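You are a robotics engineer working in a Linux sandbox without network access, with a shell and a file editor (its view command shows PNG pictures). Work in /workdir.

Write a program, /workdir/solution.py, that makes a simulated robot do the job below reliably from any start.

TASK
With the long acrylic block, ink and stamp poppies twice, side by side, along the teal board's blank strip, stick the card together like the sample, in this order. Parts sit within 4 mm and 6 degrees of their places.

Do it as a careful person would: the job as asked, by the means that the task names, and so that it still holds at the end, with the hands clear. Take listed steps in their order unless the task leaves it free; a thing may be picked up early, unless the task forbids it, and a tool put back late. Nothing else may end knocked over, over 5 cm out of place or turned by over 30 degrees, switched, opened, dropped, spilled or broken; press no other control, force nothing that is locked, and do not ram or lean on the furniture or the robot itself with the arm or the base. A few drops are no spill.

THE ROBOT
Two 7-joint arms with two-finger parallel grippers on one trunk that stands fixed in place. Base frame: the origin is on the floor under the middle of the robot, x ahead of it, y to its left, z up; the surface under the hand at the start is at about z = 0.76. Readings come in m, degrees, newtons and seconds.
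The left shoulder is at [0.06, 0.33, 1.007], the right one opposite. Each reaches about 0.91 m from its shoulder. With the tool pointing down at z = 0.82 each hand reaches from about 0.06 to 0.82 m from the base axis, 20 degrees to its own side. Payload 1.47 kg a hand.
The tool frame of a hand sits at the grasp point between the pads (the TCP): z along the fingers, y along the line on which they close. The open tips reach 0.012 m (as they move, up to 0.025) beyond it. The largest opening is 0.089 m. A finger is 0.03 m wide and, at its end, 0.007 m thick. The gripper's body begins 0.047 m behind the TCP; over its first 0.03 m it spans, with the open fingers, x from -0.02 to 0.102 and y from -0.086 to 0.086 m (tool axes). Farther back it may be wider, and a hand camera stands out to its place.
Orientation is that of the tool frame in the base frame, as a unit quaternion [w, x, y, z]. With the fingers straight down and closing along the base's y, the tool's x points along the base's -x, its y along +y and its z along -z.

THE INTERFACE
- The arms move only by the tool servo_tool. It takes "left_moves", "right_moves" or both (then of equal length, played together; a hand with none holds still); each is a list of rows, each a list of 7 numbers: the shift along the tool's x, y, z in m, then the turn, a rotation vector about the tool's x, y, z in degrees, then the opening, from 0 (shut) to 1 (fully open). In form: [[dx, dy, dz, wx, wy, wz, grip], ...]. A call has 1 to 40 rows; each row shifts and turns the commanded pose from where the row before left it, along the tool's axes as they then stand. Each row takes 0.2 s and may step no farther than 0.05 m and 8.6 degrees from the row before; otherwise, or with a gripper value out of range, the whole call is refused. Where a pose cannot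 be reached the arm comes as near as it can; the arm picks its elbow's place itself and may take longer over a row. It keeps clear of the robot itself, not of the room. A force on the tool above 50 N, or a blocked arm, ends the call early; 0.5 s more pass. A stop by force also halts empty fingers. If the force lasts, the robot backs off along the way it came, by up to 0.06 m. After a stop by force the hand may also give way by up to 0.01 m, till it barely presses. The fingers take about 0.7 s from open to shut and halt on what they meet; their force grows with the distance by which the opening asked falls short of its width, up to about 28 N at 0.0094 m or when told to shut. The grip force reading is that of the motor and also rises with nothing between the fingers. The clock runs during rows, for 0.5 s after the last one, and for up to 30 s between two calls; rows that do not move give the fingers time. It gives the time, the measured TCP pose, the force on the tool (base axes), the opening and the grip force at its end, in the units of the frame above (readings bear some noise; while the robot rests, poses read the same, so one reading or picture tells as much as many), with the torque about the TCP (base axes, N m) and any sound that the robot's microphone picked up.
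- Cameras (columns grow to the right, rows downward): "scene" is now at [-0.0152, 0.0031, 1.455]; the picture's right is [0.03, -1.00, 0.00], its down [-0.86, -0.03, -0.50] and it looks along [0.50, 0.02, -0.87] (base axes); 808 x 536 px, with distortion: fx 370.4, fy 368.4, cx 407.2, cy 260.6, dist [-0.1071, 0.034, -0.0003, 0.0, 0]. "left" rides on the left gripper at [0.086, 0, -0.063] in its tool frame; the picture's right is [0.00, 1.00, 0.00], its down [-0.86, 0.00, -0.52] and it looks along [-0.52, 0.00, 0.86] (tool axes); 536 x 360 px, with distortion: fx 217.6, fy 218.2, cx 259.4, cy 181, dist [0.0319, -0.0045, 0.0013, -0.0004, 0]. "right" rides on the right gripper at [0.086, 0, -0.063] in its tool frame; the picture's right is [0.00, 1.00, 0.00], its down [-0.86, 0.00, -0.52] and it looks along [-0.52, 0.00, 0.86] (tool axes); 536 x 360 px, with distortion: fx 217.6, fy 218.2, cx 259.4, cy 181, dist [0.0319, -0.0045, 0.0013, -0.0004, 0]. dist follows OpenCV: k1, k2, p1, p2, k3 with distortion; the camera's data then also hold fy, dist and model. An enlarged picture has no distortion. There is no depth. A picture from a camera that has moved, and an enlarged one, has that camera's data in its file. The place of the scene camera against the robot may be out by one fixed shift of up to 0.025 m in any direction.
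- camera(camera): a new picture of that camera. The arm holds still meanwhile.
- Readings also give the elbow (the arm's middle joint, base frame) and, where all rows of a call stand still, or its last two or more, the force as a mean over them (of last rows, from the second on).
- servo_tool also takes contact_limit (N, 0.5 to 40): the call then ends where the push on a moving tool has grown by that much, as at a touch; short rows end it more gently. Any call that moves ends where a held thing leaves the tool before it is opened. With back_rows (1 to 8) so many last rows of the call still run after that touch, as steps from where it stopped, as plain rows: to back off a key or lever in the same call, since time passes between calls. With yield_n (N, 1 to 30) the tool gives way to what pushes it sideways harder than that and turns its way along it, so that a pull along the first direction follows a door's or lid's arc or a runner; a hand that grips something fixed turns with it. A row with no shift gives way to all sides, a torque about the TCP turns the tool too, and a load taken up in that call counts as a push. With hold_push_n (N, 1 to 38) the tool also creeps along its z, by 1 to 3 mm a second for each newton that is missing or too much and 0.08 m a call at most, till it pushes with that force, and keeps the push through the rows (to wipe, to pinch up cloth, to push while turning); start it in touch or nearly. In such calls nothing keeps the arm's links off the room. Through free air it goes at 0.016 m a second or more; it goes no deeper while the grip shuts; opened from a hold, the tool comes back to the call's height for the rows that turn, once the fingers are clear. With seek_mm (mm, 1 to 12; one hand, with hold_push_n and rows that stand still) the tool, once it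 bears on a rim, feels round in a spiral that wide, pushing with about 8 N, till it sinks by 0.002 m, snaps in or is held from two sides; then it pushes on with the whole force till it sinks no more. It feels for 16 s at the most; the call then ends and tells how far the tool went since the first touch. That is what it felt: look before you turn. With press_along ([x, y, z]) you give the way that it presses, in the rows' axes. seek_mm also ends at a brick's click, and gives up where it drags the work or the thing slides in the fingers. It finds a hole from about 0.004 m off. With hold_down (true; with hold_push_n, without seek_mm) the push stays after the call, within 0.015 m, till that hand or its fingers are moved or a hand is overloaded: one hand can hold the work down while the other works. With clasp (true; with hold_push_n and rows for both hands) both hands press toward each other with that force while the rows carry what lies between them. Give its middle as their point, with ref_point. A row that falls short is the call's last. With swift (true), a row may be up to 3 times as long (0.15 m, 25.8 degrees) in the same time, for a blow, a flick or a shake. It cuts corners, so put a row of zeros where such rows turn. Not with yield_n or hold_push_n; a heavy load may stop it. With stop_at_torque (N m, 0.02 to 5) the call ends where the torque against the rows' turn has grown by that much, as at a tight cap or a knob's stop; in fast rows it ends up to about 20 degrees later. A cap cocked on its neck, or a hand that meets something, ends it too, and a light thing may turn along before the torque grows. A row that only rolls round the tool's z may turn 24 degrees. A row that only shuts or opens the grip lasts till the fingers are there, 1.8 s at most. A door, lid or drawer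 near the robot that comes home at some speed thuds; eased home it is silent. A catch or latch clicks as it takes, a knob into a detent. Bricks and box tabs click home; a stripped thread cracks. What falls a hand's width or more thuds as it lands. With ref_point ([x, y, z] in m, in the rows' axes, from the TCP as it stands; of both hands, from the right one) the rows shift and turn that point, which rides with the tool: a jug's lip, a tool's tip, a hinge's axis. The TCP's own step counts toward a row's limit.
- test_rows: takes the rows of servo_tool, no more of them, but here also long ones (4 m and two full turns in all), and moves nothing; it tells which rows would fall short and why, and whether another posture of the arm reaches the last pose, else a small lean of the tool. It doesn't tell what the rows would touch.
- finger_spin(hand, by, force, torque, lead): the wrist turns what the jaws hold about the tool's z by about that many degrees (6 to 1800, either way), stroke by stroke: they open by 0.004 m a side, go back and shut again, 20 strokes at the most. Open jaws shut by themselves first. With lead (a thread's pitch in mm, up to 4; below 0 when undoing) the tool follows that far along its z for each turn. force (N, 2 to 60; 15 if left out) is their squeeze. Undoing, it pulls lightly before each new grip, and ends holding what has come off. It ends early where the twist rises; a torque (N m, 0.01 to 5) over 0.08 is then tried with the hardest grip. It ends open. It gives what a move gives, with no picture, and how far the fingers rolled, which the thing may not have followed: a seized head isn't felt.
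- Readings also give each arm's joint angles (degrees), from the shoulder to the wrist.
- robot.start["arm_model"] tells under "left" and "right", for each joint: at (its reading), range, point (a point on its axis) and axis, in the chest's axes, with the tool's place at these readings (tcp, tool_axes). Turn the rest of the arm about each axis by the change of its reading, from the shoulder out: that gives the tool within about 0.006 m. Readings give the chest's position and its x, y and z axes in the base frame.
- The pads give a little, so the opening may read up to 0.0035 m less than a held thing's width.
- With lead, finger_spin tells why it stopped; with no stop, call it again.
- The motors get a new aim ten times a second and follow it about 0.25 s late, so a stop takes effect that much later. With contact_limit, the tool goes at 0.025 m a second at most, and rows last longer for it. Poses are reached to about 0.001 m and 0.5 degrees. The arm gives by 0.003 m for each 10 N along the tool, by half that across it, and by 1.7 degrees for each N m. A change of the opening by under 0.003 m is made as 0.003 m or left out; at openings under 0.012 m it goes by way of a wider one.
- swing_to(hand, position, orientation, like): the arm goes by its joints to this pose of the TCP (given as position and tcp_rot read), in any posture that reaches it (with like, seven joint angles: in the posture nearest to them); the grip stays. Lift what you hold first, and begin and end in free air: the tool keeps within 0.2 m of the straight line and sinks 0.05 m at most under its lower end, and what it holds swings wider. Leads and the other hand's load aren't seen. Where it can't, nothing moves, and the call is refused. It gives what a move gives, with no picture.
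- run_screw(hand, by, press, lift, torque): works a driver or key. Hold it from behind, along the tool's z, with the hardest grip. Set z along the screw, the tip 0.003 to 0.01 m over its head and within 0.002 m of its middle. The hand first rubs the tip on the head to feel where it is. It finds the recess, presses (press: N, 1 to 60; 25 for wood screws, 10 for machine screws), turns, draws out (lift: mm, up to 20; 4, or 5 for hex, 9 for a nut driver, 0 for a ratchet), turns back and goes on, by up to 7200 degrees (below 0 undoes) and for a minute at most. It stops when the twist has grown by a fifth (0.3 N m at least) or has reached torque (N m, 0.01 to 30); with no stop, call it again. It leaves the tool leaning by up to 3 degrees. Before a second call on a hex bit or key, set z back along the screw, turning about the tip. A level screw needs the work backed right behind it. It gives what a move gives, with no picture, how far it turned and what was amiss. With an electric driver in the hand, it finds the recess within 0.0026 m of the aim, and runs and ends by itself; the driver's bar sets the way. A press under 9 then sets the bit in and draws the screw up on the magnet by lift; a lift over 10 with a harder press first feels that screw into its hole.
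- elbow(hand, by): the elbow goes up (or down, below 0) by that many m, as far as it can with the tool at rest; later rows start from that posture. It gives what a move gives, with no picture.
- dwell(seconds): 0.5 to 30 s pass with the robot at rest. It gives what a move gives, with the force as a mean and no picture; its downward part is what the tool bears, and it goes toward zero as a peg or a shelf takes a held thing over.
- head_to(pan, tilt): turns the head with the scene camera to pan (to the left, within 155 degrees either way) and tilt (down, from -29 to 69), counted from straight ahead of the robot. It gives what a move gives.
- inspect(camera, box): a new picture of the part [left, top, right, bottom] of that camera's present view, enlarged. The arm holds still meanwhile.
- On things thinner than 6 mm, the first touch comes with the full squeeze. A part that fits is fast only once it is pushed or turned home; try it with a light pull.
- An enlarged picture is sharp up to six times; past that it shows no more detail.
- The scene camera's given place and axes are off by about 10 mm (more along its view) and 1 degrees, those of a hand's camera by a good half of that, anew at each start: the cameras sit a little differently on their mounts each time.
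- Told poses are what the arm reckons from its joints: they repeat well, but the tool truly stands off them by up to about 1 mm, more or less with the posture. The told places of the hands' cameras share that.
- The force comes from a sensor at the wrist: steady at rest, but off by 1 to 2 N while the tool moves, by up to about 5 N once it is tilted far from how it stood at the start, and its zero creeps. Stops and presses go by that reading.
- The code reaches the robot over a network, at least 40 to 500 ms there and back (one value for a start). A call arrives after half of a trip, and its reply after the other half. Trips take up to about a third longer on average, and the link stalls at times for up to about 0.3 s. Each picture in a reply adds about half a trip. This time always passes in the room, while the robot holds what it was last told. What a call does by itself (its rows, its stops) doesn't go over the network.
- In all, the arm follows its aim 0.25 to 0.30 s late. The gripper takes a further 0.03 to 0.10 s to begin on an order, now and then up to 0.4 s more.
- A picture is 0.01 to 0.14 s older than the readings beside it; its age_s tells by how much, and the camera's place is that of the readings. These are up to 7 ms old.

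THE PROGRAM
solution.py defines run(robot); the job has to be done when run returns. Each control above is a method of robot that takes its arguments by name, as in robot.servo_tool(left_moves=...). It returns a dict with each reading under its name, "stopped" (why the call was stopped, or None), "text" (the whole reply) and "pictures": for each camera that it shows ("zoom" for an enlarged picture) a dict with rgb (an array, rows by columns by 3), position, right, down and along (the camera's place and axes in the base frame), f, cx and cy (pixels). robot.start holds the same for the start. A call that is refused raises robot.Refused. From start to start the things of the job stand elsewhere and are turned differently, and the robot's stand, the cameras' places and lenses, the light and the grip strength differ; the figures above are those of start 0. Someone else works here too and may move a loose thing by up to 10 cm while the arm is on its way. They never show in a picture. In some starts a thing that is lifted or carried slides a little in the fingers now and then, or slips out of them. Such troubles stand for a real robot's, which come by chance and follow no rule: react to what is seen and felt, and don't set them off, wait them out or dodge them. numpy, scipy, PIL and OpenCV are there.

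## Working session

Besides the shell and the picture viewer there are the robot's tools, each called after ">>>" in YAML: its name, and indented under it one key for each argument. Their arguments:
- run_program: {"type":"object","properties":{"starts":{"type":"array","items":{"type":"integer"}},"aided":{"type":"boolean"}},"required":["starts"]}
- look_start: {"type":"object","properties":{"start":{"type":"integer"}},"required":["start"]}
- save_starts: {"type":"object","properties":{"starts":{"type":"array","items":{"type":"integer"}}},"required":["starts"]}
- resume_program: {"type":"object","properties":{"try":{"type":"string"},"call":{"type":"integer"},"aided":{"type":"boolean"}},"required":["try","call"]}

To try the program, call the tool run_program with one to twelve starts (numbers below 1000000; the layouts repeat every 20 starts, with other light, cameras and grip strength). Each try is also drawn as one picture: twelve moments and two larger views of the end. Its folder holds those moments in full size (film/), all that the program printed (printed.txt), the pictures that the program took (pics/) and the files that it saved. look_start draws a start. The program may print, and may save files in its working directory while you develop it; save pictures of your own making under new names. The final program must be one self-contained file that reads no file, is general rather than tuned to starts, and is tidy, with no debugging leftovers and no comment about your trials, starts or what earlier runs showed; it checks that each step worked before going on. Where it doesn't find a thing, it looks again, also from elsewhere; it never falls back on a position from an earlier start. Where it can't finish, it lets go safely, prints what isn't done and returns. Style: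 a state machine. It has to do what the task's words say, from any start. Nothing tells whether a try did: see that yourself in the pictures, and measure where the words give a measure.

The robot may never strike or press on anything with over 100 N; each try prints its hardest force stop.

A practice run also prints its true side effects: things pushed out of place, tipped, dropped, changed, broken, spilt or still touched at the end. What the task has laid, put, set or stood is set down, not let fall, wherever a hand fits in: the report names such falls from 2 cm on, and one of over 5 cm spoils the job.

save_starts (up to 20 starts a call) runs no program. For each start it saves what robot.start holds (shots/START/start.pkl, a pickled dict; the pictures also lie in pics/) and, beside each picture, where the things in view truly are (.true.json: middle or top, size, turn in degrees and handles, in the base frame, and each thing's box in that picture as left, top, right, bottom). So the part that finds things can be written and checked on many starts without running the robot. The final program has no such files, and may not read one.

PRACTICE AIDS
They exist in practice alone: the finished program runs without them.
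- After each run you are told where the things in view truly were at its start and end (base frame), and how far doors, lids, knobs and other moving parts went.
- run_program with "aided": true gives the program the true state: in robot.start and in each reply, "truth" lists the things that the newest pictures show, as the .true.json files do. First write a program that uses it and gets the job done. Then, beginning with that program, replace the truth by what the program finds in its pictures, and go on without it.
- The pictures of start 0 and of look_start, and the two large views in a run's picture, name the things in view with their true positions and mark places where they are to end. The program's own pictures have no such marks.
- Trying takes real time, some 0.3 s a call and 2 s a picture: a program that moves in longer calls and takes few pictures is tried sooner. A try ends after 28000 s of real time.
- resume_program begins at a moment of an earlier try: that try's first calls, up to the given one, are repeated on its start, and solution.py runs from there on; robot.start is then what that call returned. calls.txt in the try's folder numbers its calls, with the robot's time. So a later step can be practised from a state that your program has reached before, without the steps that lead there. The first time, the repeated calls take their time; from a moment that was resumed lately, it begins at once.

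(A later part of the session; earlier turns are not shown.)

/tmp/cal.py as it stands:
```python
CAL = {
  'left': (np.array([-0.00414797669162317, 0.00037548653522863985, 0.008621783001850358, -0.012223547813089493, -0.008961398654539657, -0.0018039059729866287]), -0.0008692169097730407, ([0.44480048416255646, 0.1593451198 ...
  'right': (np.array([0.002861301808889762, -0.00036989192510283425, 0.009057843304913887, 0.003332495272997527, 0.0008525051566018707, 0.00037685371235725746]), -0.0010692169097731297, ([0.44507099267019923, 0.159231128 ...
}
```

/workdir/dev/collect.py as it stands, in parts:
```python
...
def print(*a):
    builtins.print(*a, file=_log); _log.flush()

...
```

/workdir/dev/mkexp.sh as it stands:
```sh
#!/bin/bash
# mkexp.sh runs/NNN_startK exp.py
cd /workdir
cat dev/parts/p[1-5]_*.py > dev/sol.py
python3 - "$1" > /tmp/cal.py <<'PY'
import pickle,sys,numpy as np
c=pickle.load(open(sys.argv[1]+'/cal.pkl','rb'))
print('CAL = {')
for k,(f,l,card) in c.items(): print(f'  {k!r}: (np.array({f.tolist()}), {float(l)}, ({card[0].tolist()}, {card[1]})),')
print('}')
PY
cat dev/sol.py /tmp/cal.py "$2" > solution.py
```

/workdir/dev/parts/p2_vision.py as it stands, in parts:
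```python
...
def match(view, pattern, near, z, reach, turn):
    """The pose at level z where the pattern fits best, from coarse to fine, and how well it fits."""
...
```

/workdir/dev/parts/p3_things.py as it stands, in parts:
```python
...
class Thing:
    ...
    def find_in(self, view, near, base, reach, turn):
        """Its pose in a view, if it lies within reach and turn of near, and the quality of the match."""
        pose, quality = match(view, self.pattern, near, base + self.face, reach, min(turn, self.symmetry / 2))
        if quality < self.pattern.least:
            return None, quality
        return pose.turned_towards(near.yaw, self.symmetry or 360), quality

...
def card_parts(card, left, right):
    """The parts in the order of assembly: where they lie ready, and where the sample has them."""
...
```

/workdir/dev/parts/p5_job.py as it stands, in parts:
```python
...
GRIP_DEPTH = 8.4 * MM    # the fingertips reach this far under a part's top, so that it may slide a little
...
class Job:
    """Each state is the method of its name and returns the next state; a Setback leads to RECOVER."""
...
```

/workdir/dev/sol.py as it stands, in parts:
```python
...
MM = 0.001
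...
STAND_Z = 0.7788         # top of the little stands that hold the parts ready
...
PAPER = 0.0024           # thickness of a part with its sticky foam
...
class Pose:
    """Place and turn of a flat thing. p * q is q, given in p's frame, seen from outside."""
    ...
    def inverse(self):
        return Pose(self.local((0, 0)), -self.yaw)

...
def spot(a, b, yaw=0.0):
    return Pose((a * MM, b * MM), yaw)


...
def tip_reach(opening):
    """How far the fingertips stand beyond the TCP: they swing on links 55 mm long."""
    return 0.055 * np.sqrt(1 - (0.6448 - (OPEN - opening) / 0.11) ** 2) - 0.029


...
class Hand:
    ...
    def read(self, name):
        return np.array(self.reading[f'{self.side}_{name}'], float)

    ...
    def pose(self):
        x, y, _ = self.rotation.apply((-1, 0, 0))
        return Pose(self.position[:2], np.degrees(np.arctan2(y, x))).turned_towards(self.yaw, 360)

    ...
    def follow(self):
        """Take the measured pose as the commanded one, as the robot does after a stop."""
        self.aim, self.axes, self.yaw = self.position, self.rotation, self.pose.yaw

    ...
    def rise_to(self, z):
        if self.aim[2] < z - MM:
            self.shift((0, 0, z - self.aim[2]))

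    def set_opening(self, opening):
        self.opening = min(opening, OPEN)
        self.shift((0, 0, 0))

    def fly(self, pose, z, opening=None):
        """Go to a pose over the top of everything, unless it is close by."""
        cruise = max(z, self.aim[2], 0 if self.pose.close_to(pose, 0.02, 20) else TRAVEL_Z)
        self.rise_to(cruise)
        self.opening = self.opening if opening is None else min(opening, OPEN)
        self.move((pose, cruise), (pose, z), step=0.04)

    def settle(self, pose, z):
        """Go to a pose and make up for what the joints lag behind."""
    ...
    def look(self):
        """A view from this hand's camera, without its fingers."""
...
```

```bash
cd /workdir; cat > dev/exp8.py <<'EOF'

def tr(r, w):
    t = [t for t in r.get('truth', []) if w in t['name']]
    return t and (*(round(v*1000,1) for v in t[0]['centre']), t[0].get('yaw'), t[0].get('tilt'))
def run(robot):
    job = Job(robot); h = job.left
    h.fix, h.level, card = CAL['left']; h.card = Pose(*card)
    h.yaw = 80; h.follow()
    out = open('exp.txt', 'w')
    def log(*a): print(*a, file=out, flush=True)
    t = card_parts(h.card, h, h)[3]; home = Pose(t.pose.xy, t.pose.yaw); grip = spot(0, 0, 72)
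    def see():
        h.fly(home * grip, STAND_Z + 0.058, t.width + 12 * MM)
        t.pose = t.find_in(h.look(), home, STAND_Z, 0.01, 20)[0]
    see()
    for rep in range(7):
        for extra, fall in ((3, 8.9), (0.6, 8.9), (1.4, 8.9), (8, 8.9), (3, 5)):
            top = STAND_Z + PAPER + tip_reach(t.width); pose = t.pose * grip
            h.fly(pose, top + 0.01); h.settle(pose, top - GRIP_DEPTH)
            h.set_opening(t.width - 4 * MM)
            h.settle(home * grip, top - GRIP_DEPTH + fall * MM + 0.5*MM); before = tr(h.reading, 'orange paper'); hp = h.pose * grip.inverse()
            h.set_opening(t.width + extra * MM); after = tr(h.reading, 'orange paper'); gap = h.read('finger_gap')
            h.rise_to(STAND_Z + 0.058); see(); rel = hp.inverse() * t.pose
            log(extra, fall, 'gap %.1f' % (gap * 1000), before, after, np.round(rel.xy * 1000, 1), '%.1f' % rel.yaw)
EOF
dev/mkexp.sh runs/040_start12 dev/exp8.py
```

```text
(no output)
```

>>> resume_program:
  try: "040_start12"
  call: 393
  aided: true

```text
start 12: the program ran to its end; ended at 1114 s after 395 calls; force stops 0; side effects: none; picture: runs/041_start12/film.png
truly, at the start (base frame, m): long acrylic block middle [0.533, -0.257, 0.772], turned 44.0 degrees; blank strip middle [0.287, -0.112, 0.78], turned -90.0 degrees; red dotted border middle [0.365, -0.112, 0.78], turned -90.0 degrees; red dotted border middle [0.407, -0.112, 0.78], turned -90.0 degrees; green banner middle [0.403, 0.22, 0.78], turned -90.0 degrees; red paper poppy middle [0.343, 0.258, 0.78], turned -90.0 degrees; orange paper poppy middle [0.343, 0.186, 0.78], turned -90.0 degrees; black poppy centre middle [0.279, 0.258, 0.781], turned -90.0 degrees; black poppy centre middle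 [0.279, 0.186, 0.781], turned -90.0 degrees; sample card easel middle [0.404, 0.06, 0.831], turned -90.0 degrees; teal layout board middle [0.335, 0.06, 0.769], turned -90.0 degrees; cream card base middle [0.295, 0.06, 0.772], turned -90.0 degrees; black ink pad middle [0.332, -0.272, 0.769], turned -8.0 degrees; dragonfly cling stamp middle [0.645, 0.255, 0.767], turned -79.0 degrees; grid paper middle [0.634, 0.104, 0.763], its own corners [[0.495, 0.321, 0.763], [0.494, -0.111, 0.763], [0.773, -0.112, 0.763], [0.774, 0.32, 0.763]], 100% lying open; poppy field cling stamp middle [0.533, -0.257, 0.762], turned -136.0 degrees
truly, at the end (base frame, m): long acrylic block middle [0.533, -0.257, 0.772], turned 44.0 degrees; blank strip middle [0.308, 0.06, 0.774], turned -89.0 degrees; red dotted border middle [0.273, 0.059, 0.774], turned -90.0 degrees; red dotted border middle [0.346, 0.06, 0.774], turned -90.0 degrees; green banner middle [0.403, 0.22, 0.78], turned -90.0 degrees; red paper poppy middle [0.343, 0.258, 0.78], turned -90.0 degrees; orange paper poppy middle [0.342, 0.186, 0.78], turned -90.0 degrees; black poppy centre middle [0.279, 0.258, 0.781], turned -90.0 degrees; black poppy centre middle [0.279, 0.186, 0.781], turned -90.0 degrees; sample card easel middle [0.404, 0.06, 0.831], turned -90.0 degrees; cream card base middle [0.295, 0.06, 0.772], turned -90.0 degrees; teal layout board middle [0.335, 0.06, 0.769], turned -90.0 degrees; stamp cleaner spray trigger middle [0.498, -0.62, 0.94], turned to -0.0 degrees (shut 0.0, open 20.0); grid paper middle [0.634, 0.104, 0.763], its own corners [[0.495, 0.321, 0.763], [0.494, -0.111, 0.763], [0.773, -0.112, 0.763], [0.774, 0.32, 0.763]], 100% lying open; dragonfly cling stamp middle [0.645,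 0.255, 0.767], turned -79.0 degrees; folded white card base middle [0.653, 0.129, 0.764], its own corners [[0.602, 0.199, 0.765], [0.601, 0.059, 0.765], [0.601, 0.059, 0.764], [0.602, 0.199, 0.764]], 52% lying open
truly, parts that move: plate of the stamping platform turns from 0 (shut) to 108 (open) degrees: -0.2 at the start, -0.2 to -0.2 on the way, -0.2 at the end; stamp cleaner spray trigger turns from 0 (shut) to 20 (open) degrees: -0 at the start, -0 to -0 on the way, -0 at the end
```

```bash
cd /workdir; sort -s -k1,2 runs/041_start12/exp.txt
```

```text
0.6 8.9 gap 24.8 (341.0, 185.0, 790.0, -89.0, 0) (341.0, 185.0, 780.0, -91.0, 0) [-0.6 -0.6] -1.7
0.6 8.9 gap 24.8 (341.0, 185.0, 790.0, -90.0, 1) (341.0, 185.0, 780.0, -89.0, 0) [-0.1  0.2] 0.2
0.6 8.9 gap 24.8 (342.0, 186.0, 789.0, -89.0, 0) (341.0, 186.0, 780.0, -91.0, 0) [-0.2 -0. ] -1.3
0.6 8.9 gap 24.8 (341.0, 186.0, 790.0, -89.0, 0) (341.0, 186.0, 780.0, -90.0, 0) [-0.2  0.2] -0.7
0.6 8.9 gap 24.8 (342.0, 185.0, 789.0, -89.0, 1) (342.0, 185.0, 780.0, -91.0, 0) [-0.3  0.1] -1.5
0.6 8.9 gap 24.8 (342.0, 185.0, 790.0, -89.0, 0) (342.0, 185.0, 780.0, -90.0, 0) [-0.1 -0.2] -0.7
0.6 8.9 gap 24.8 (341.0, 186.0, 790.0, -90.0, 0) (341.0, 186.0, 780.0, -89.0, 0) [-0.1  0.3] -0.3
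1.4 8.9 gap 26.0 (342.0, 186.0, 790.0, -89.0, 0) (342.0, 185.0, 780.0, -90.0, 0) [-0.2 -1. ] -0.7
1.4 8.9 gap 26.0 (342.0, 185.0, 790.0, -89.0, 0) (342.0, 185.0, 780.0, -91.0, 0) [-0.   0.4] -1.6
1.4 8.9 gap 26.0 (341.0, 185.0, 789.0, -90.0, 0) (341.0, 185.0, 780.0, -89.0, 0) [-0.3 -0. ] -0.0
1.4 8.9 gap 26.0 (342.0, 186.0, 790.0, -89.0, 1) (342.0, 186.0, 780.0, -90.0, 0) [-0.1  0.5] -0.7
1.4 8.9 gap 26.0 (341.0, 186.0, 790.0, -90.0, 0) (341.0, 186.0, 780.0, -89.0, 0) [-0.3  0.3] -0.1
1.4 8.9 gap 26.0 (341.0, 185.0, 790.0, -90.0, 0) (341.0, 186.0, 780.0, -90.0, 0) [-0.1  0.1] -0.8
1.4 8.9 gap 26.0 (341.0, 185.0, 789.0, -89.0, 0) (341.0, 186.0, 780.0, -91.0, 0) [-0.5 -0.4] -0.8
3 5 gap 26.7 (341.0, 186.0, 787.0, -89.0, 1) (341.0, 186.0, 780.0, -91.0, 0) [-0.2 -0.3] -1.3
3 5 gap 26.7 (341.0, 185.0, 786.0, -89.0, 0) (341.0, 185.0, 780.0, -90.0, 0) [-0.2 -0.1] -0.8
3 5 gap 26.7 (341.0, 186.0, 786.0, -89.0, 0) (341.0, 186.0, 780.0, -89.0, 0) [-0.4  0. ] -0.9
3 5 gap 26.7 (342.0, 186.0, 787.0, -89.0, 0) (342.0, 186.0, 780.0, -91.0, 0) [-0.   0.6] -0.5
3 5 gap 26.7 (340.0, 185.0, 786.0, -89.0, 0) (341.0, 185.0, 780.0, -90.0, 0) [-0.4 -0.6] -0.7
3 5 gap 26.7 (342.0, 186.0, 786.0, -90.0, 0) (342.0, 186.0, 780.0, -89.0, 0) [0.2 0.5] -0.2
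3 5 gap 26.7 (342.0, 186.0, 786.0, -89.0, 0) (342.0, 186.0, 780.0, -90.0, 0) [-0.3  0.1] -0.9
3 8.9 gap 26.7 (341.0, 186.0, 789.0, -90.0, 1) (341.0, 186.0, 780.0, -89.0, 0) [-0.4 -0.1] -0.8
3 8.9 gap 26.7 (341.0, 185.0, 789.0, -90.0, 0) (341.0, 185.0, 780.0, -90.0, 0) [-0.2 -0.4] 0.4
3 8.9 gap 26.7 (341.0, 186.0, 790.0, -90.0, 0) (341.0, 186.0, 780.0, -90.0, 0) [-0.3 -0.1] -1.4
3 8.9 gap 26.7 (341.0, 186.0, 789.0, -89.0, 1) (341.0, 186.0, 780.0, -91.0, 0) [ 0.2 -0.2] -1.5
3 8.9 gap 26.7 (342.0, 185.0, 790.0, -90.0, 1) (342.0, 185.0, 780.0, -89.0, 0) [-0.   0.1] -0.4
3 8.9 gap 26.7 (341.0, 187.0, 789.0, -90.0, 0) (341.0, 187.0, 780.0, -90.0, 0) [0.4 1. ] -0.5
3 8.9 gap 26.7 (341.0, 185.0, 789.0, -90.0, 0) (341.0, 185.0, 780.0, -90.0, 0) [-0.4 -0.3] 0.3
8 8.9 gap 32.1 (341.0, 186.0, 789.0, -90.0, 0) (341.0, 186.0, 780.0, -90.0, 0) [ 0.  -0.1] -0.7
8 8.9 gap 32.1 (341.0, 185.0, 789.0, -89.0, 0) (341.0, 185.0, 780.0, -90.0, 0) [-0.  -0.1] -0.9
8 8.9 gap 32.1 (341.0, 185.0, 789.0, -89.0, 0) (341.0, 185.0, 780.0, -90.0, 0) [-0.2 -1.2] -0.8
8 8.9 gap 31.6 (341.0, 186.0, 791.0, -89.0, 1) (341.0, 186.0, 780.0, -90.0, 0) [-0.3 -0.5] -0.9
8 8.9 gap 32.1 (341.0, 185.0, 790.0, -89.0, 1) (341.0, 185.0, 780.0, -91.0, 0) [-0.4 -0.4] -1.3
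8 8.9 gap 32.1 (341.0, 185.0, 790.0, -89.0, 0) (341.0, 186.0, 780.0, -91.0, 0) [-0.1 -0.1] -1.4
8 8.9 gap 32.1 (341.0, 187.0, 789.0, -90.0, 0) (341.0, 187.0, 780.0, -88.0, 0) [0.2 0.6] 0.4
```

```bash
cd /workdir; for d in runs/040_start* runs/038_start*; do python3 - $d <<'EOF'
import sys,re
L=open(sys.argv[1]+'/log.txt').read().split('\n'); st=None
for k,l in enumerate(L):
    m=re.match(r'([A-Z_]+) (.*) call',l)
    if m:
        st,name=m[1],m[2]
        if st=='PICK': seq=[]; 
    if not st or not name.endswith('poppy'): continue
    m=re.match(r'\s+see .* \(.*,(\S+)\) q .* card \(.*,(\S+)\)',l)
    if m and st=='FIND': fy=m[1]
    if m and st=='PICK': gy=m[1]; f0=fy
    m=re.match(r'\s+true '+name.replace(' ',' paper ')+r': \((.*)\)',l)
    if m and st in('PICK','LAY'): seq.append(m[1].replace(' ',''))
    if l.startswith('   open') and st=='PICK': gr=l.split('gap')[1].split('at')[0]+l.split('F')[1]
    if l.startswith('   open') and st=='LAY': print(sys.argv[1][5:],name[:3],'find',f0,'grip',gy,gr,'|',seq[0],seq[-2],seq[-1])
EOF
done
```

```text
040_start0 ora find -1.8 grip -0.8  24.1 gf 18.5  [0.2, 0.2, 0.2] | 341,186,795,-90,0 252,8,783,-91,0 253,9,774,-95,0
040_start0 red find -1.3 grip -0.6  24.1 gf 18.3  [-0.3, -0.2, -0.1] | 341,258,780,-90,0 253,39,780,-89,1 252,41,774,-91,0
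040_start1 ora find -0.4 grip -0.9  23.7 gf 17.9  [0.0, 0.1, 0.2] | 342,136,795,-90,0 252,-41,783,-90,0 252,-41,774,-91,0
040_start1 red find -0.8 grip -0.3  24.0 gf 18.4  [0.3, 0.2, 0.3] | 342,208,780,-90,0 252,-10,783,-90,0 252,-10,774,-92,0
040_start12 ora find -1.0 grip 1.4  23.9 gf 16.9  [-0.8, 0.8, 3.1] | 343,186,795,-90,0 254,7,782,-92,0 254,7,774,-95,0
040_start12 red find -0.7 grip 0.3  23.7 gf 18.3  [-0.1, 0.2, 0.4] | 342,258,780,-90,0 254,39,783,-90,0 254,39,774,-90,0
040_start3 ora find -0.7 grip 0.1  24.0 gf 18.6  [-0.1, 0.2, 0.8] | 493,286,795,-90,0 402,107,780,-91,1 402,108,774,-91,0
040_start3 red find -0.3 grip 0.3  23.6 gf 18.4  [-0.2, 0.2, 0.5] | 492,358,780,-90,0 403,139,781,-90,1 403,139,774,-90,0
040_start5 ora find -0.5 grip -1.0  23.7 gf 17.9  [-0.4, 0.1, 0.5] | 494,236,795,-90,0 404,58,783,-89,0 404,58,774,-90,0
040_start5 red find -0.2 grip -1.1  23.7 gf 18.4  [-0.5, -0.2, 0.3] | 494,308,780,-90,0 405,90,781,-89,0 405,90,774,-89,0
040_start6 ora find -1.0 grip 0.0  23.9 gf 18.5  [0.2, -0.3, 0.1] | 344,136,780,-90,0 254,-42,783,-90,0 254,-42,774,-93,0
040_start6 red find -1.4 grip -1.3  23.9 gf 18.6  [0.3, 0.1, -0.6] | 345,208,796,-90,0 254,-11,780,-90,0 254,-11,774,-91,0
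040_start7 ora find -0.1 grip 0.7  24.1 gf 17.7  [-0.3, 0.5, 0.3] | 392,186,780,-90,0 302,8,779,-92,0 302,9,774,-90,0
040_start7 red find -0.3 grip 0.4  23.7 gf 17.7  [-0.3, 0.6, 0.2] | 391,258,780,-90,0 301,39,783,-90,0 301,39,774,-90,0
038_start0 ora find -1.7 grip -1.1  24.1 gf 15.9  [0.5, 0.2, -0.2] | 341,186,780,-91,0 256,9,783,-90,0 256,9,775,-93,6
038_start0 red find -1.2 grip -0.6  24.1 gf 18.4  [0.4, -0.1, 0.0] | 341,258,780,-90,0 254,40,782,-90,0 254,40,775,-92,6
038_start12 ora find -0.3 grip 0.6  23.9 gf 18.4  [0.3, 0.3, 0.4] | 343,186,780,-90,1 256,9,783,-91,1 256,8,775,-90,6
038_start12 red find -0.5 grip -1.1  23.7 gf 18.5  [0.1, 0.4, 0.3] | 344,258,781,-90,1 256,39,783,-89,1 255,39,775,-89,6
038_start2 ora find -0.7 grip -1.2  24.0 gf 18.6  [0.3, 0.0, 0.3] | 344,86,795,-90,0 259,-93,783,-89,0 259,-92,775,-91,6
038_start2 red find -0.6 grip 0.3  24.0 gf 18.4  [0.1, -0.2, 0.3] | 343,158,795,-90,0 258,-61,782,-90,0 257,-61,775,-91,6
038_start3 ora find -0.0 grip 1.0  23.6 gf 18.2  [-0.1, 0.0, 0.7] | 493,286,795,-90,0 408,109,783,-91,0 408,108,775,-91,6
038_start3 red find -0.1 grip 0.6  23.6 gf 18.5  [-0.1, -0.1, 0.3] | 493,357,795,-90,0 406,140,783,-90,1 406,140,775,-90,6
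```

```bash
cd /workdir; python3 - <<'EOF'
s=open('dev/exp8.py').read()
s=s[:s.index('    for rep in range(7)')]+'''    for rep in range(2):
        for mis in (-4, -2, -1, 2, 4):
          for pinches in (1, 2, 3):
            top = STAND_Z + PAPER + tip_reach(t.width); pose = t.pose * Pose(yaw=mis + 0.75) * grip
            h.fly(pose, top + 0.01); h.settle(pose, top - GRIP_DEPTH)
            for k in range(pinches):
                if k: h.set_opening(t.width + 1.5 * MM)
                h.set_opening(t.width - 4 * MM)
            gap = h.read('finger_gap'); seen = t.find_in(h.look(), pose * grip.inverse(), STAND_Z, 0.005, 8)[0]; held = h.pose.inverse() * seen
            h.settle(home * grip, top - GRIP_DEPTH + 9.4*MM); before = tr(h.reading, 'orange paper'); hp = h.pose * grip.inverse()
            h.set_opening(t.width + 3 * MM); after = tr(h.reading, 'orange paper')
            h.rise_to(STAND_Z + 0.058); see(); rel = hp.inverse() * t.pose
            log(pinches, mis, 'gap %.1f held %.1f' % (gap * 1000, held.yaw), before[3], after[3], np.round(rel.xy * 1000, 1), '%.1f' % (rel.yaw + 0.75))
'''
open('dev/exp8.py','w').write(s)
EOF
dev/mkexp.sh runs/040_start12 dev/exp8.py
```

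```text
(no output)
```

>>> resume_program:
  try: "040_start12"
  call: 393
  aided: true

```text
start 12: the program ran to its end; ended at 1199 s after 453 calls; force stops 0; side effects: none; picture: runs/042_start12/film.png
truly, at the start (base frame, m): long acrylic block middle [0.533, -0.257, 0.772], turned 44.0 degrees; blank strip middle [0.287, -0.112, 0.78], turned -90.0 degrees; red dotted border middle [0.365, -0.112, 0.78], turned -90.0 degrees; red dotted border middle [0.407, -0.112, 0.78], turned -90.0 degrees; green banner middle [0.403, 0.22, 0.78], turned -90.0 degrees; red paper poppy middle [0.343, 0.258, 0.78], turned -90.0 degrees; orange paper poppy middle [0.343, 0.186, 0.78], turned -90.0 degrees; black poppy centre middle [0.279, 0.258, 0.781], turned -90.0 degrees; black poppy centre middle [0.279, 0.186, 0.781], turned -90.0 degrees; sample card easel middle [0.404, 0.06, 0.831], turned -90.0 degrees; teal layout board middle [0.335, 0.06, 0.769], turned -90.0 degrees; cream card base middle [0.295, 0.06, 0.772], turned -90.0 degrees; black ink pad middle [0.332, -0.272, 0.769], turned -8.0 degrees; dragonfly cling stamp middle [0.645, 0.255, 0.767], turned -79.0 degrees; grid paper middle [0.634, 0.104, 0.763], its own corners [[0.495, 0.321, 0.763], [0.494, -0.111, 0.763], [0.773, -0.112, 0.763], [0.774, 0.32, 0.763]], 100% lying open; poppy field cling stamp middle [0.533, -0.257, 0.762], turned -136.0 degrees
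truly, at the end (base frame, m): long acrylic block middle [0.533, -0.257, 0.772], turned 44.0 degrees; blank strip middle [0.308, 0.06, 0.774], turned -89.0 degrees; red dotted border middle [0.273, 0.059, 0.774], turned -90.0 degrees; red dotted border middle [0.345, 0.06, 0.774], turned -90.0 degrees; green banner middle [0.403, 0.22, 0.78], turned -90.0 degrees; red paper poppy middle [0.343, 0.258, 0.78], turned -90.0 degrees; orange paper poppy middle [0.341, 0.186, 0.78], turned -86.0 degrees; black poppy centre middle [0.279, 0.258, 0.781], turned -90.0 degrees; black poppy centre middle [0.279, 0.186, 0.781], turned -90.0 degrees; sample card easel middle [0.404, 0.06, 0.831], turned -90.0 degrees; cream card base middle [0.295, 0.06, 0.772], turned -90.0 degrees; teal layout board middle [0.335, 0.06, 0.769], turned -90.0 degrees; stamp cleaner spray trigger middle [0.498, -0.62, 0.94], turned to -0.0 degrees (shut 0.0, open 20.0); grid paper middle [0.634, 0.104, 0.763], its own corners [[0.495, 0.321, 0.763], [0.494, -0.111, 0.763], [0.773, -0.112, 0.763], [0.774, 0.32, 0.763]], 100% lying open; dragonfly cling stamp middle [0.645, 0.255, 0.767], turned -79.0 degrees; wheat ear cling stamp middle [0.632, 0.317, 0.767], turned 11.0 degrees
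truly, parts that move: stamp cleaner spray trigger turns from 0 (shut) to 20 (open) degrees: -0 at the start, -0 to -0 on the way, -0 at the end
```

```bash
cd /workdir; sort -s -k1,1 -k2,2n runs/042_start12/exp.txt
```

```text
1 -4 gap 24.4 held -66.9 -86.0 -94.0 [-0.5 -0. ] -3.8
1 -4 gap 24.4 held -69.0 -86.0 -93.0 [-0.1  0.3] -4.0
1 -2 gap 23.9 held -70.9 -89.0 -90.0 [-0.2 -0.4] 0.1
1 -2 gap 23.9 held -69.1 -88.0 -92.0 [ 0.  -0.3] -2.5
1 -1 gap 23.9 held -68.9 -89.0 -91.0 [ 0.2 -0.8] -0.7
1 -1 gap 23.9 held -70.8 -89.0 -90.0 [-0.4  0.8] 0.2
1 2 gap 23.9 held -73.1 -92.0 -87.0 [0.1 0.6] 4.1
1 2 gap 23.9 held -73.4 -91.0 -86.0 [ 0.1 -0.1] 3.6
1 4 gap 24.4 held -76.1 -94.0 -85.0 [-0.5  0.3] 3.9
1 4 gap 24.4 held -74.6 -94.0 -86.0 [ 0.1 -0.5] 4.1
2 -4 gap 24.4 held -68.9 -86.0 -94.0 [-0.4 -0.3] -2.8
2 -4 gap 23.9 held -68.9 -87.0 -93.0 [-0.2  0.6] -2.8
2 -2 gap 23.9 held -71.8 -89.0 -91.0 [ 0.3 -0.3] -0.5
2 -2 gap 23.9 held -69.2 -88.0 -92.0 [-0.  -0.2] -2.3
2 -1 gap 23.7 held -70.7 -89.0 -90.0 [ 0.2 -0.2] 0.1
2 -1 gap 23.9 held -70.5 -89.0 -90.0 [ 0.1 -0.5] 0.6
2 2 gap 23.9 held -74.9 -92.0 -86.0 [-0.1 -0.7] 4.2
2 2 gap 23.9 held -74.8 -92.0 -86.0 [-0.2 -0.4] 4.2
2 4 gap 23.9 held -75.1 -93.0 -86.0 [-0.1 -0.1] 4.1
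2 4 gap 24.4 held -75.1 -94.0 -86.0 [-0.1 -0.1] 4.1
3 -4 gap 23.9 held -69.4 -88.0 -92.0 [ 0.1 -0.8] -1.0
3 -4 gap 23.9 held -68.8 -86.0 -94.0 [-0.2 -0. ] -4.0
3 -2 gap 23.9 held -71.1 -89.0 -90.0 [0.1 1. ] -0.9
3 -2 gap 23.9 held -70.9 -89.0 -90.0 [0.4 0.2] -1.0
3 -1 gap 23.9 held -70.8 -89.0 -90.0 [-0.   0.4] -0.5
3 -1 gap 23.7 held -70.7 -90.0 -90.0 [0.  0.6] 0.2
3 2 gap 23.9 held -73.5 -92.0 -86.0 [-0.5  0.6] 4.1
3 2 gap 23.9 held -75.0 -92.0 -86.0 [0.3 0. ] 4.0
3 4 gap 24.4 held -75.2 -94.0 -86.0 [-0.1 -0.3] 3.8
3 4 gap 24.4 held -74.6 -94.0 -86.0 [-0.1  0. ] 4.8
```

```bash
cd /workdir; for s in 0 4; do echo "== $s"; awk '/^FIND acrylic/{f=1} /^FIND strip/{f=0} f' runs/040_start$s/log.txt | grep -E "^[A-Z]|SETBACK|held|true long|touch|press|SOUND" | cut -c1-125 | sed 's/true long acrylic block://; s/ cpu.*//; s/acrylic block //' | awk '/^ +\(/{printf "%s",$0; next} {printf "\n%s",$0}' | sed 's/  */ /g' | cut -c1-200; done | head -150
```

```text
== 0

FIND call 51 t 80.3
PICK call 63 t 98.3
 touch False at [508.8, -300.8, 786.0] tip 772.9 low 786.0 F [0.0, 0.0, 0.1]
 held (0.3,0.3,90.0) hang 26.2 gap 59.2 gf 27.4
 held (0.3,0.3,90.0) hang 26.2 gap 59.2 gf 27.4 (509, -301, 811, 161, 0)
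INK call 69 t 106.8 (460, -325, 812, -91, 0)
 STOP 72 stopped in row 3 (right hand): the held thing left the tool; the commanded pose is now the measured one (371, -320, 790, -91, 0)
 SETBACK ink stopped in row 3 (right hand): the held thing left the tool; the commanded pose is now the measured one
RECOVER call 72 t 113.3
 STOP 73 stopped in row 1 (right hand): the held thing left the tool; the commanded pose is now the measured one
 SETBACK recover stopped in row 1 (right hand): the held thing left the tool; the commanded pose is now the measured one
RECOVER call 73 t 114.2
FIND call 81 t 123.6
PICK call 83 t 127.3
 touch False at [369.3, -319.4, 804.9] tip 791.8 low 804.8 F [-0.1, -0.1, 0.1]
 held (0.5,-1.6,90.8) hang 27.4 gap 58.8 gf 28.0
 held (0.5,-1.6,90.8) hang 27.4 gap 58.8 gf 28.0 (369, -320, 812, -90, 0)
INK call 90 t 137.0 (368, -322, 809, -91, 0)
 held (0.5,-2.0,90.8) hang 30.4 gap 58.8 gf 28.0 (368, -322, 796, -91, 0)
 held (0.9,-1.6,90.8) hang 30.4 gap 58.8 gf 27.5
 held (0.5,-1.6,90.4) hang 30.4 gap 58.8 gf 27.7 (368, -321, 790, -91, 0)
 touch True at [368.5, -320.2, 807.8] tip 785.7 low 804.4 F [-0.2, 0.2, 1.0]
 press 7 [1.5,-0.2,-0.2][-3.3,-0.8,16.4] [-0.9,-0.2,0.0][-0.2,-0.3,2.5] (362, -321, 813, -90, 1)
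 held (0.2,-1.8,90.5) hang 29.4 gap 58.8 gf 27.5 (362, -321, 795, -90, 1)
 held (0.2,-1.8,90.5) hang 29.4 gap 58.8 gf 27.5 (363, -321, 790, -91, 0)
 touch True at [364.3, -320.8, 807.7] tip 785.6 low 803.4 F [0.4, -0.1, 0.3]
 press 5 [0.5,0.1,-0.2][-2.3,0.9,13.2] [-0.4,0.4,0.0][0.5,-0.1,2.2]
STAMP call 127 t 179.1 (357, -117, 812, -90, 0) (287, -79, 812, -91, 0)
 held (0.5,-1.4,90.8) hang 30.4 gap 58.8 gf 27.6 (287, -78, 800, -91, 0)
 held (0.2,-1.7,90.4) hang 29.4 gap 58.8 gf 28.1 (288, -78, 793, -91, 0)
 touch True at [287.7, -77.9, 811.0] tip 788.9 low 806.6 F [-0.1, -0.2, 2.4]
 press 6 [0.1,0.0,-0.2][-2.7,-4.4,20.2] [-1.1,-0.1,0.1][1.4,-0.3,2.4]
CHECK_PRINT call 144 t 200.8 (454, -328, 805, -91, 0)
INK call 148 t 204.7 (367, -321, 805, -90, 0)
 held (0.5,-1.7,90.5) hang 36.4 gap 58.8 gf 27.9 (367, -321, 796, -90, 0)
 held (0.7,-1.7,90.8) hang 36.4 gap 58.8 gf 27.7 (368, -321, 790, -90, 0)
 touch True at [368.7, -320.6, 814.3] tip 792.2 low 810.4 F [-0.5, 0.3, 2.2]
 press 6 [0.8,0.4,-0.3][-2.3,0.4,14.8] [-0.6,0.4,-0.1][-0.2,-0.2,0.0] (368, -321, 813, -90, 0) (362, -320, 812, -90, 0)
 held (0.7,-1.4,90.8) hang 36.4 gap 58.8 gf 27.6 (362, -320, 796, -90, 0)
 held (0.7,-1.4,90.8) hang 36.4 gap 58.8 gf 27.6 (363, -320, 790, -90, 0)
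 touch True at [363.3, -319.6, 814.0] tip 791.9 low 810.4 F [0.1, 0.0, 1.8]
 press 5 [0.9,-0.2,-0.2][-2.0,1.1,12.9] [0.0,-0.3,-0.3][0.3,0.4,1.8]
PUT_BACK call 181 t 244.0 (508, -303, 811, 160, 0)
 held (1.1,0.1,90.8) hang 35.4 gap 58.8 gf 27.8 (509, -301, 790, 160, 0)
 held (0.4,0.4,90.7) hang 35.4 gap 58.8 gf 28.2 (508, -301, 772, 160, 0)
 touch True at [509.7, -301.2, 796.4] tip 774.3 low 790.4 F [0.0, 0.1, 1.5]
FIND call 192 t 260.4
PICK call 194 t 261.7
 touch False at [507.6, -301.1, 785.8] tip 772.6 low 786.0 F [0.1, 0.0, 0.1]
 held (-1.3,0.2,90.2) hang 26.1 gap 59.2 gf 27.7
 held (-1.3,0.2,90.2) hang 26.1 gap 59.2 gf 27.7
INK call 203 t 273.4 (454, -325, 811, -91, 0) (364, -320, 812, -91, 0)
 held (-1.7,-1.5,90.2) hang 26.1 gap 59.2 gf 27.5 (366, -320, 796, -91, 0)
 held (-1.3,-1.3,90.5) hang 26.1 gap 59.2 gf 27.1 (366, -321, 790, -91, 0)
 touch True at [366.0, -322.4, 803.8] tip 781.8 low 800.1 F [-0.1, -0.1, 2.0]
 press 5 [0.7,0.2,-0.1][-3.2,0.7,13.7] [-0.1,0.1,0.1][0.0,0.2,2.4] (361, -321, 811, -91, 0)
 held (-1.5,-1.7,90.4) hang 26.1 gap 59.2 gf 28.0 (361, -321, 796, -91, 0)
 held (-1.5,-1.7,90.1) hang 26.1 gap 59.2 gf 27.6 (361, -321, 790, -91, 0)
 touch True at [361.5, -322.3, 803.6] tip 781.6 low 800.1 F [-0.2, -0.2, 2.4]
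 press 6 [1.1,0.2,0.1][-1.6,0.6,13.0] [0.2,0.4,0.1][0.0,0.1,1.9]
STAMP call 236 t 312.8 (358, -117, 811, -91, 1) (287, -145, 813, -91, 0)
 held (-1.6,-1.3,90.3) hang 26.1 gap 59.2 gf 28.0 (287, -146, 799, -91, 0)
 held (-1.6,-1.5,90.3) hang 26.1 gap 59.2 gf 27.3 (286, -146, 793, -91, 0)
 touch True at [286.5, -146.8, 807.2] tip 785.2 low 803.3 F [-0.4, -0.1, 1.5]
 press 6 [0.2,-0.1,-0.1][-4.9,-3.6,20.1] [0.1,0.0,0.0][0.2,0.0,1.8]
CHECK_PRINT call 254 t 334.6 (453, -326, 811, -91, 0)
PUT_BACK call 258 t 338.2 (508, -302, 811, 161, 0)
 held (-0.9,-0.1,90.3) hang 26.1 gap 59.2 gf 27.1 (509, -301, 792, 161, 0)
 held (-0.6,0.2,90.3) hang 26.1 gap 59.2 gf 27.7 (508, -302, 772, 160, 0)
 touch True at [507.8, -301.2, 786.1] tip 764.1 low 781.1 F [0.0, 0.0, 1.6]
FIND call 269 t 355.9
NEXT call 271 t 357.1
== 4

FIND call 51 t 82.6
PICK call 62 t 98.1
 touch False at [491.0, -258.1, 786.1] tip 773.0 low 786.0 F [-0.2, 0.0, 0.3]
 held (-0.7,1.5,-89.3) hang 26.4 gap 59.1 gf 24.6
 held (-0.7,1.5,-89.3) hang 26.4 gap 59.1 gf 24.6 (491, -260, 812, 105, 0)
INK call 71 t 110.3 (466, -268, 803, -62, 0) (462, -270, 803, -90, 0) (459, -263, 803, -90, 0) (371, -268, 803, -86, 0)
 held (0.6,-0.6,-89.3) hang 34.4 gap 58.7 gf 24.5 (369, -271, 796, -86, 0)
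 held (1.0,-0.4,-89.4) hang 35.4 gap 58.7 gf 24.8 (368, -271, 790, -86, 0)
 touch True at [367.7, -271.6, 813.0] tip 790.9 low 809.4 F [-0.5, 0.0, -0.1]
 press 7 [2.0,1.0,-0.5][-1.0,1.9,14.4] [-0.4,0.8,-0.4][0.1,-0.3,2.1] (367, -271, 812, -86, 0) (363, -271, 812, -86, 0)
 held (0.3,-0.6,-89.4) hang 34.4 gap 58.7 gf 25.3 (363, -270, 795, -86, 0)
 held (0.3,0.1,-89.4) hang 34.4 gap 58.7 gf 25.0 (363, -270, 790, -86, 0)
 touch True at [363.3, -270.6, 812.7] tip 790.6 low 808.4 F [-0.2, -0.1, 0.5]
 press 5 [1.0,0.5,0.1][-3.4,-1.6,14.8] [-1.4,0.0,0.0][0.1,0.1,-0.1]
PUT_BACK call 106 t 157.9 (473, -261, 811, 77, 0) (491, -260, 812, 104, 0)
 held (-0.4,1.5,-89.7) hang 34.4 gap 58.7 gf 24.7 (490, -261, 792, 104, 0)
 held (-0.7,1.1,-89.6) hang 34.4 gap 58.7 gf 24.5 (489, -260, 772, 104, 0)
 touch True at [489.3, -259.4, 794.8] tip 772.7 low 789.4 F [0.4, 0.2, -0.2]
FIND call 118 t 178.8
PICK call 120 t 180.1
 touch False at [490.0, -259.3, 785.9] tip 772.7 low 786.0 F [0.2, 0.3, -0.1]
 held (-0.4,1.5,-89.6) hang 26.3 gap 59.1 gf 24.5
 held (-0.4,1.5,-89.6) hang 26.3 gap 59.1 gf 24.5
INK call 129 t 192.4 (462, -263, 806, -62, 1) (458, -264, 800, -90, 1) (369, -268, 800, -87, 1)
 held (0.3,-1.3,-89.5) hang 38.3 gap 58.7 gf 24.9 (366, -268, 796, -86, 1)
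 held (0.7,-0.6,-89.2) hang 38.3 gap 58.7 gf 25.1 (367, -269, 790, -86, 0)
 touch True at [366.8, -269.4, 816.3] tip 794.2 low 812.3 F [-0.4, -0.6, 0.3]
 press 6 [0.9,0.2,-0.2][-0.9,-0.9,13.8] [-0.4,-0.5,0.3][-0.2,-0.6,-0.3] (367, -270, 812, -86, 0) (363, -270, 812, -87, 1)
 held (0.5,-0.6,-89.3) hang 38.3 gap 58.7 gf 24.3 (363, -270, 796, -87, 1)
 held (0.5,-0.6,-89.3) hang 38.3 gap 58.7 gf 24.8 (362, -269, 790, -87, 0)
 touch True at [361.8, -270.0, 816.4] tip 794.3 low 812.3 F [0.6, 0.0, 0.4]
 press 5 [2.3,1.0,-0.4][-0.8,-0.2,13.0] [0.1,0.4,-0.2][0.7,0.0,2.8]
PUT_BACK call 160 t 237.5
 STOP 162 stopped in row 15 (right hand): the held thing left the tool; the commanded pose is now the measured one (419, -264, 783, -3, 12)
 SETBACK put_back stopped in row 15 (right hand): the held thing left the tool; the commanded pose is now the measured one
RECOVER call 162 t 242.0
PUT_BACK call 162 t 242.0
 SETBACK put_back the slipped out
RECOVER call 163 t 246.4
FIND call 171 t 258.2
PICK call 173 t 262.1
 touch False at [419.6, -263.7, 797.8] tip 784.7 low 798.6 F [0.4, -0.3, -0.1]
 held (-0.2,-0.4,-89.5) hang 25.5 gap 59.7 gf 24.7
 held (-0.2,-0.4,-89.5) hang 25.5 gap 59.7 gf 24.7 (419, -264, 810, -3, 12)
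INK call 183 t 277.3 (455, -262, 809, -91, 12) (361, -267, 810, -86, 12)
 held (-0.2,-0.4,-89.5) hang 25.5 gap 59.7 gf 24.5 (362, -267, 796, -86, 10)
 held (-0.2,-0.4,-89.5) hang 25.5 gap 59.1 gf 24.5 (361, -268, 794, -85, 6)
 touch True at [360.0, -269.3, 808.6] tip 786.5 low 799.5 F [1.3, -0.9, -10.8] (361, -267, 791, -85, 2)
 press 10 [1.5,0.8,-4.7][-3.8,-2.8,11.3] [1.5,0.8,-4.7][-2.8,-0.4,12.5]
 SETBACK ink nothing bore the push
RECOVER call 205 t 306.6 (358, -267, 811, -85, 0)
INK call 206 t 308.1 (449, -260, 811, -90, 0) (362, -270, 811, -85, 0)
 held (2.3,-0.7,-89.5) hang 26.5 gap 58.7 gf 24.6 (362, -272, 796, -85, 0)
 held (2.6,-0.4,-89.1) hang 26.5 gap 58.7 gf 24.3 (363, -272, 790, -85, 0)
 touch True at [362.6, -273.9, 804.5] tip 782.4 low 800.5 F [-0.4, 0.0, -0.2]
 press 5 [1.9,0.6,-0.4][-0.2,-1.0,13.2] [0.8,0.7,0.3][-0.3,0.1,0.2] (359, -272, 812, -86, 0)
 held (3.0,-0.4,-89.2) hang 26.5 gap 58.7 gf 24.7 (359, -273, 796, -86, 0)
 held (2.6,-0.1,-89.4) hang 26.5 gap 58.7 gf 24.2 (358, -273, 790, -86, 0)
 touch True at [358.6, -275.0, 804.1] tip 782.0 low 800.5 F [-0.4, 0.1, 1.5]
 press 5 [0.9,0.2,-0.1][-3.2,-2.0,14.4] [-0.3,-0.2,0.0][-0.3,-0.1,0.1]
STAMP call 240 t 348.9 (358, -56, 812, -90, 0) (287, -29, 812, -90, 0)
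 held (1.9,-0.8,-89.4) hang 26.5 gap 58.7 gf 24.2 (286, -28, 799, -90, 0)
 held (2.7,-0.5,-89.4) hang 25.5 gap 58.7 gf 24.2 (287, -27, 793, -90, 0)
 touch True at [286.8, -29.5, 807.2] tip 785.1 low 802.7 F [0.2, 0.1, 2.4]
 press 6 [-0.2,0.1,-0.1][-3.1,-3.9,19.3] [-1.1,-0.8,0.4][0.7,-0.6,1.4]
CHECK_PRINT call 257 t 371.6 (449, -267, 811, -90, 0)
INK call 261 t 376.3 (363, -272, 811, -86, 0)
 held (2.2,-0.2,-89.4) hang 26.5 gap 58.7 gf 24.1 (363, -272, 796, -86, 0)
 held (2.7,-0.5,-89.4) hang 26.5 gap 58.7 gf 24.8 (365, -271, 790, -86, 0)
 touch True at [364.5, -273.2, 804.1] tip 782.0 low 800.5 F [-0.7, 0.3, 2.1]
 press 6 [2.1,0.9,-0.2][-1.1,-0.5,14.0] [-0.2,-0.6,-0.2][0.2,-0.3,-0.1] (359, -272, 812, -86, 0)
 held (2.9,-0.2,-89.4) hang 26.5 gap 58.7 gf 24.2 (359, -273, 796, -86, 0)
 held (2.9,-0.5,-89.4) hang 26.5 gap 58.7 gf 24.6 (360, -273, 790, -86, 0)
 touch True at [359.6, -275.0, 803.5] tip 781.4 low 800.5 F [0.0, -0.4, 1.2]
```

```bash
cd /workdir; for d in runs/040_start* runs/038_start*; do python3 - $d <<'EOF'
import sys,re
L=open(sys.argv[1]+'/log.txt').read().split('\n'); st=None; out=[]
for k,l in enumerate(L):
    m=re.match(r'([A-Z_]+) (.*) call',l)
    if m:
        st,name=m[1],m[2]
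        if st=='PRESS': out.append('|'+name.split()[0][:3]+name.split()[-1][:3])
    m=re.match(r'\s+touch True .* tip (\S+)',l)
    if m and st=='PRESS': out.append('%.1f'%(float(m[1])-(780 if 'centre' in name else 775)))
print(sys.argv[1][5:],' '.join(out))
EOF
done
```

```text
040_start0 |strstr -0.2 -0.1 -0.3 |lowbor -0.4 -0.2 |uppbor -0.5 -0.6 |orapop -0.1 |redpop -0.1 0.2 |banban 0.0 |oracen 0.0 |redcen -0.2 0.0
040_start1 |strstr -0.3 -0.3 |lowbor -0.2 -0.3 |uppbor -0.3 -0.2 |orapop 0.0 |redpop 0.1 0.0 |banban 0.0 |oracen -0.1 |redcen -0.4
040_start12 |strstr -0.1 -0.2 |lowbor -0.2 -0.2 -0.2 |uppbor -0.8 -0.7 -0.8 |orapop 0.1 |redpop 0.0 |banban 0.0 |oracen -0.2 -0.1 |redcen -0.2
040_start3 |strstr -0.1 -0.2 |lowbor -0.2 -0.4 |uppbor -0.2 0.0 |orapop -0.3 0.8 |redpop -0.3 |banban -0.2 |oracen -0.4 |redcen -0.4
040_start4 |strstr -0.1 0.1 0.0 |lowbor -0.1 0.0
040_start5 |strstr -0.1 -0.2 |lowbor -0.2 -0.2 |uppbor -0.5 -0.2 |orapop -0.2 0.1 |redpop 0.0 |banban 0.1 |oracen -0.4 0.4 |redcen -0.2
040_start6 |strstr -0.2 -0.2 |lowbor -0.2 0.1 |uppbor 0.1 0.0 |orapop -0.3 1.4 |redpop -0.3 -0.2 |banban -0.2 |oracen -0.4 |redcen -0.4
040_start7 |strstr -0.1 0.5 1.3 |lowbor 0.5 1.2 |uppbor -0.1 0.0 -0.1 |orapop 0.2 |redpop 0.2 0.3 |banban 0.3 |oracen 0.1 |redcen 0.0
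038_start0 |strstr 0.2 0.0 |lowbor 0.3 -0.2 |uppbor -0.1 -0.1 |orapop 1.4 |redpop 1.3 |banban -0.2
038_start12 |strstr 0.1 0.0 |lowbor -0.2 0.1 |uppbor -0.2 -0.1 -0.2 |orapop 1.4 |redpop 1.6 |banban 1.6 |oracen 1.1 |redcen -0.2
038_start2 |strstr -0.1 -0.1 |lowbor -0.3 -0.2 |uppbor -0.3 -0.2 |orapop 1.3 |redpop 1.5 |banban -0.3 |oracen -0.2 -0.3 |redcen -0.4 -0.6
038_start3 |strstr 0.1 0.0 |lowbor 0.1 0.0 |uppbor 0.1 -0.1 |orapop 1.1 |redpop 1.2 |banban -0.1 |oracen 1.0 |redcen -0.3 -0.5
```

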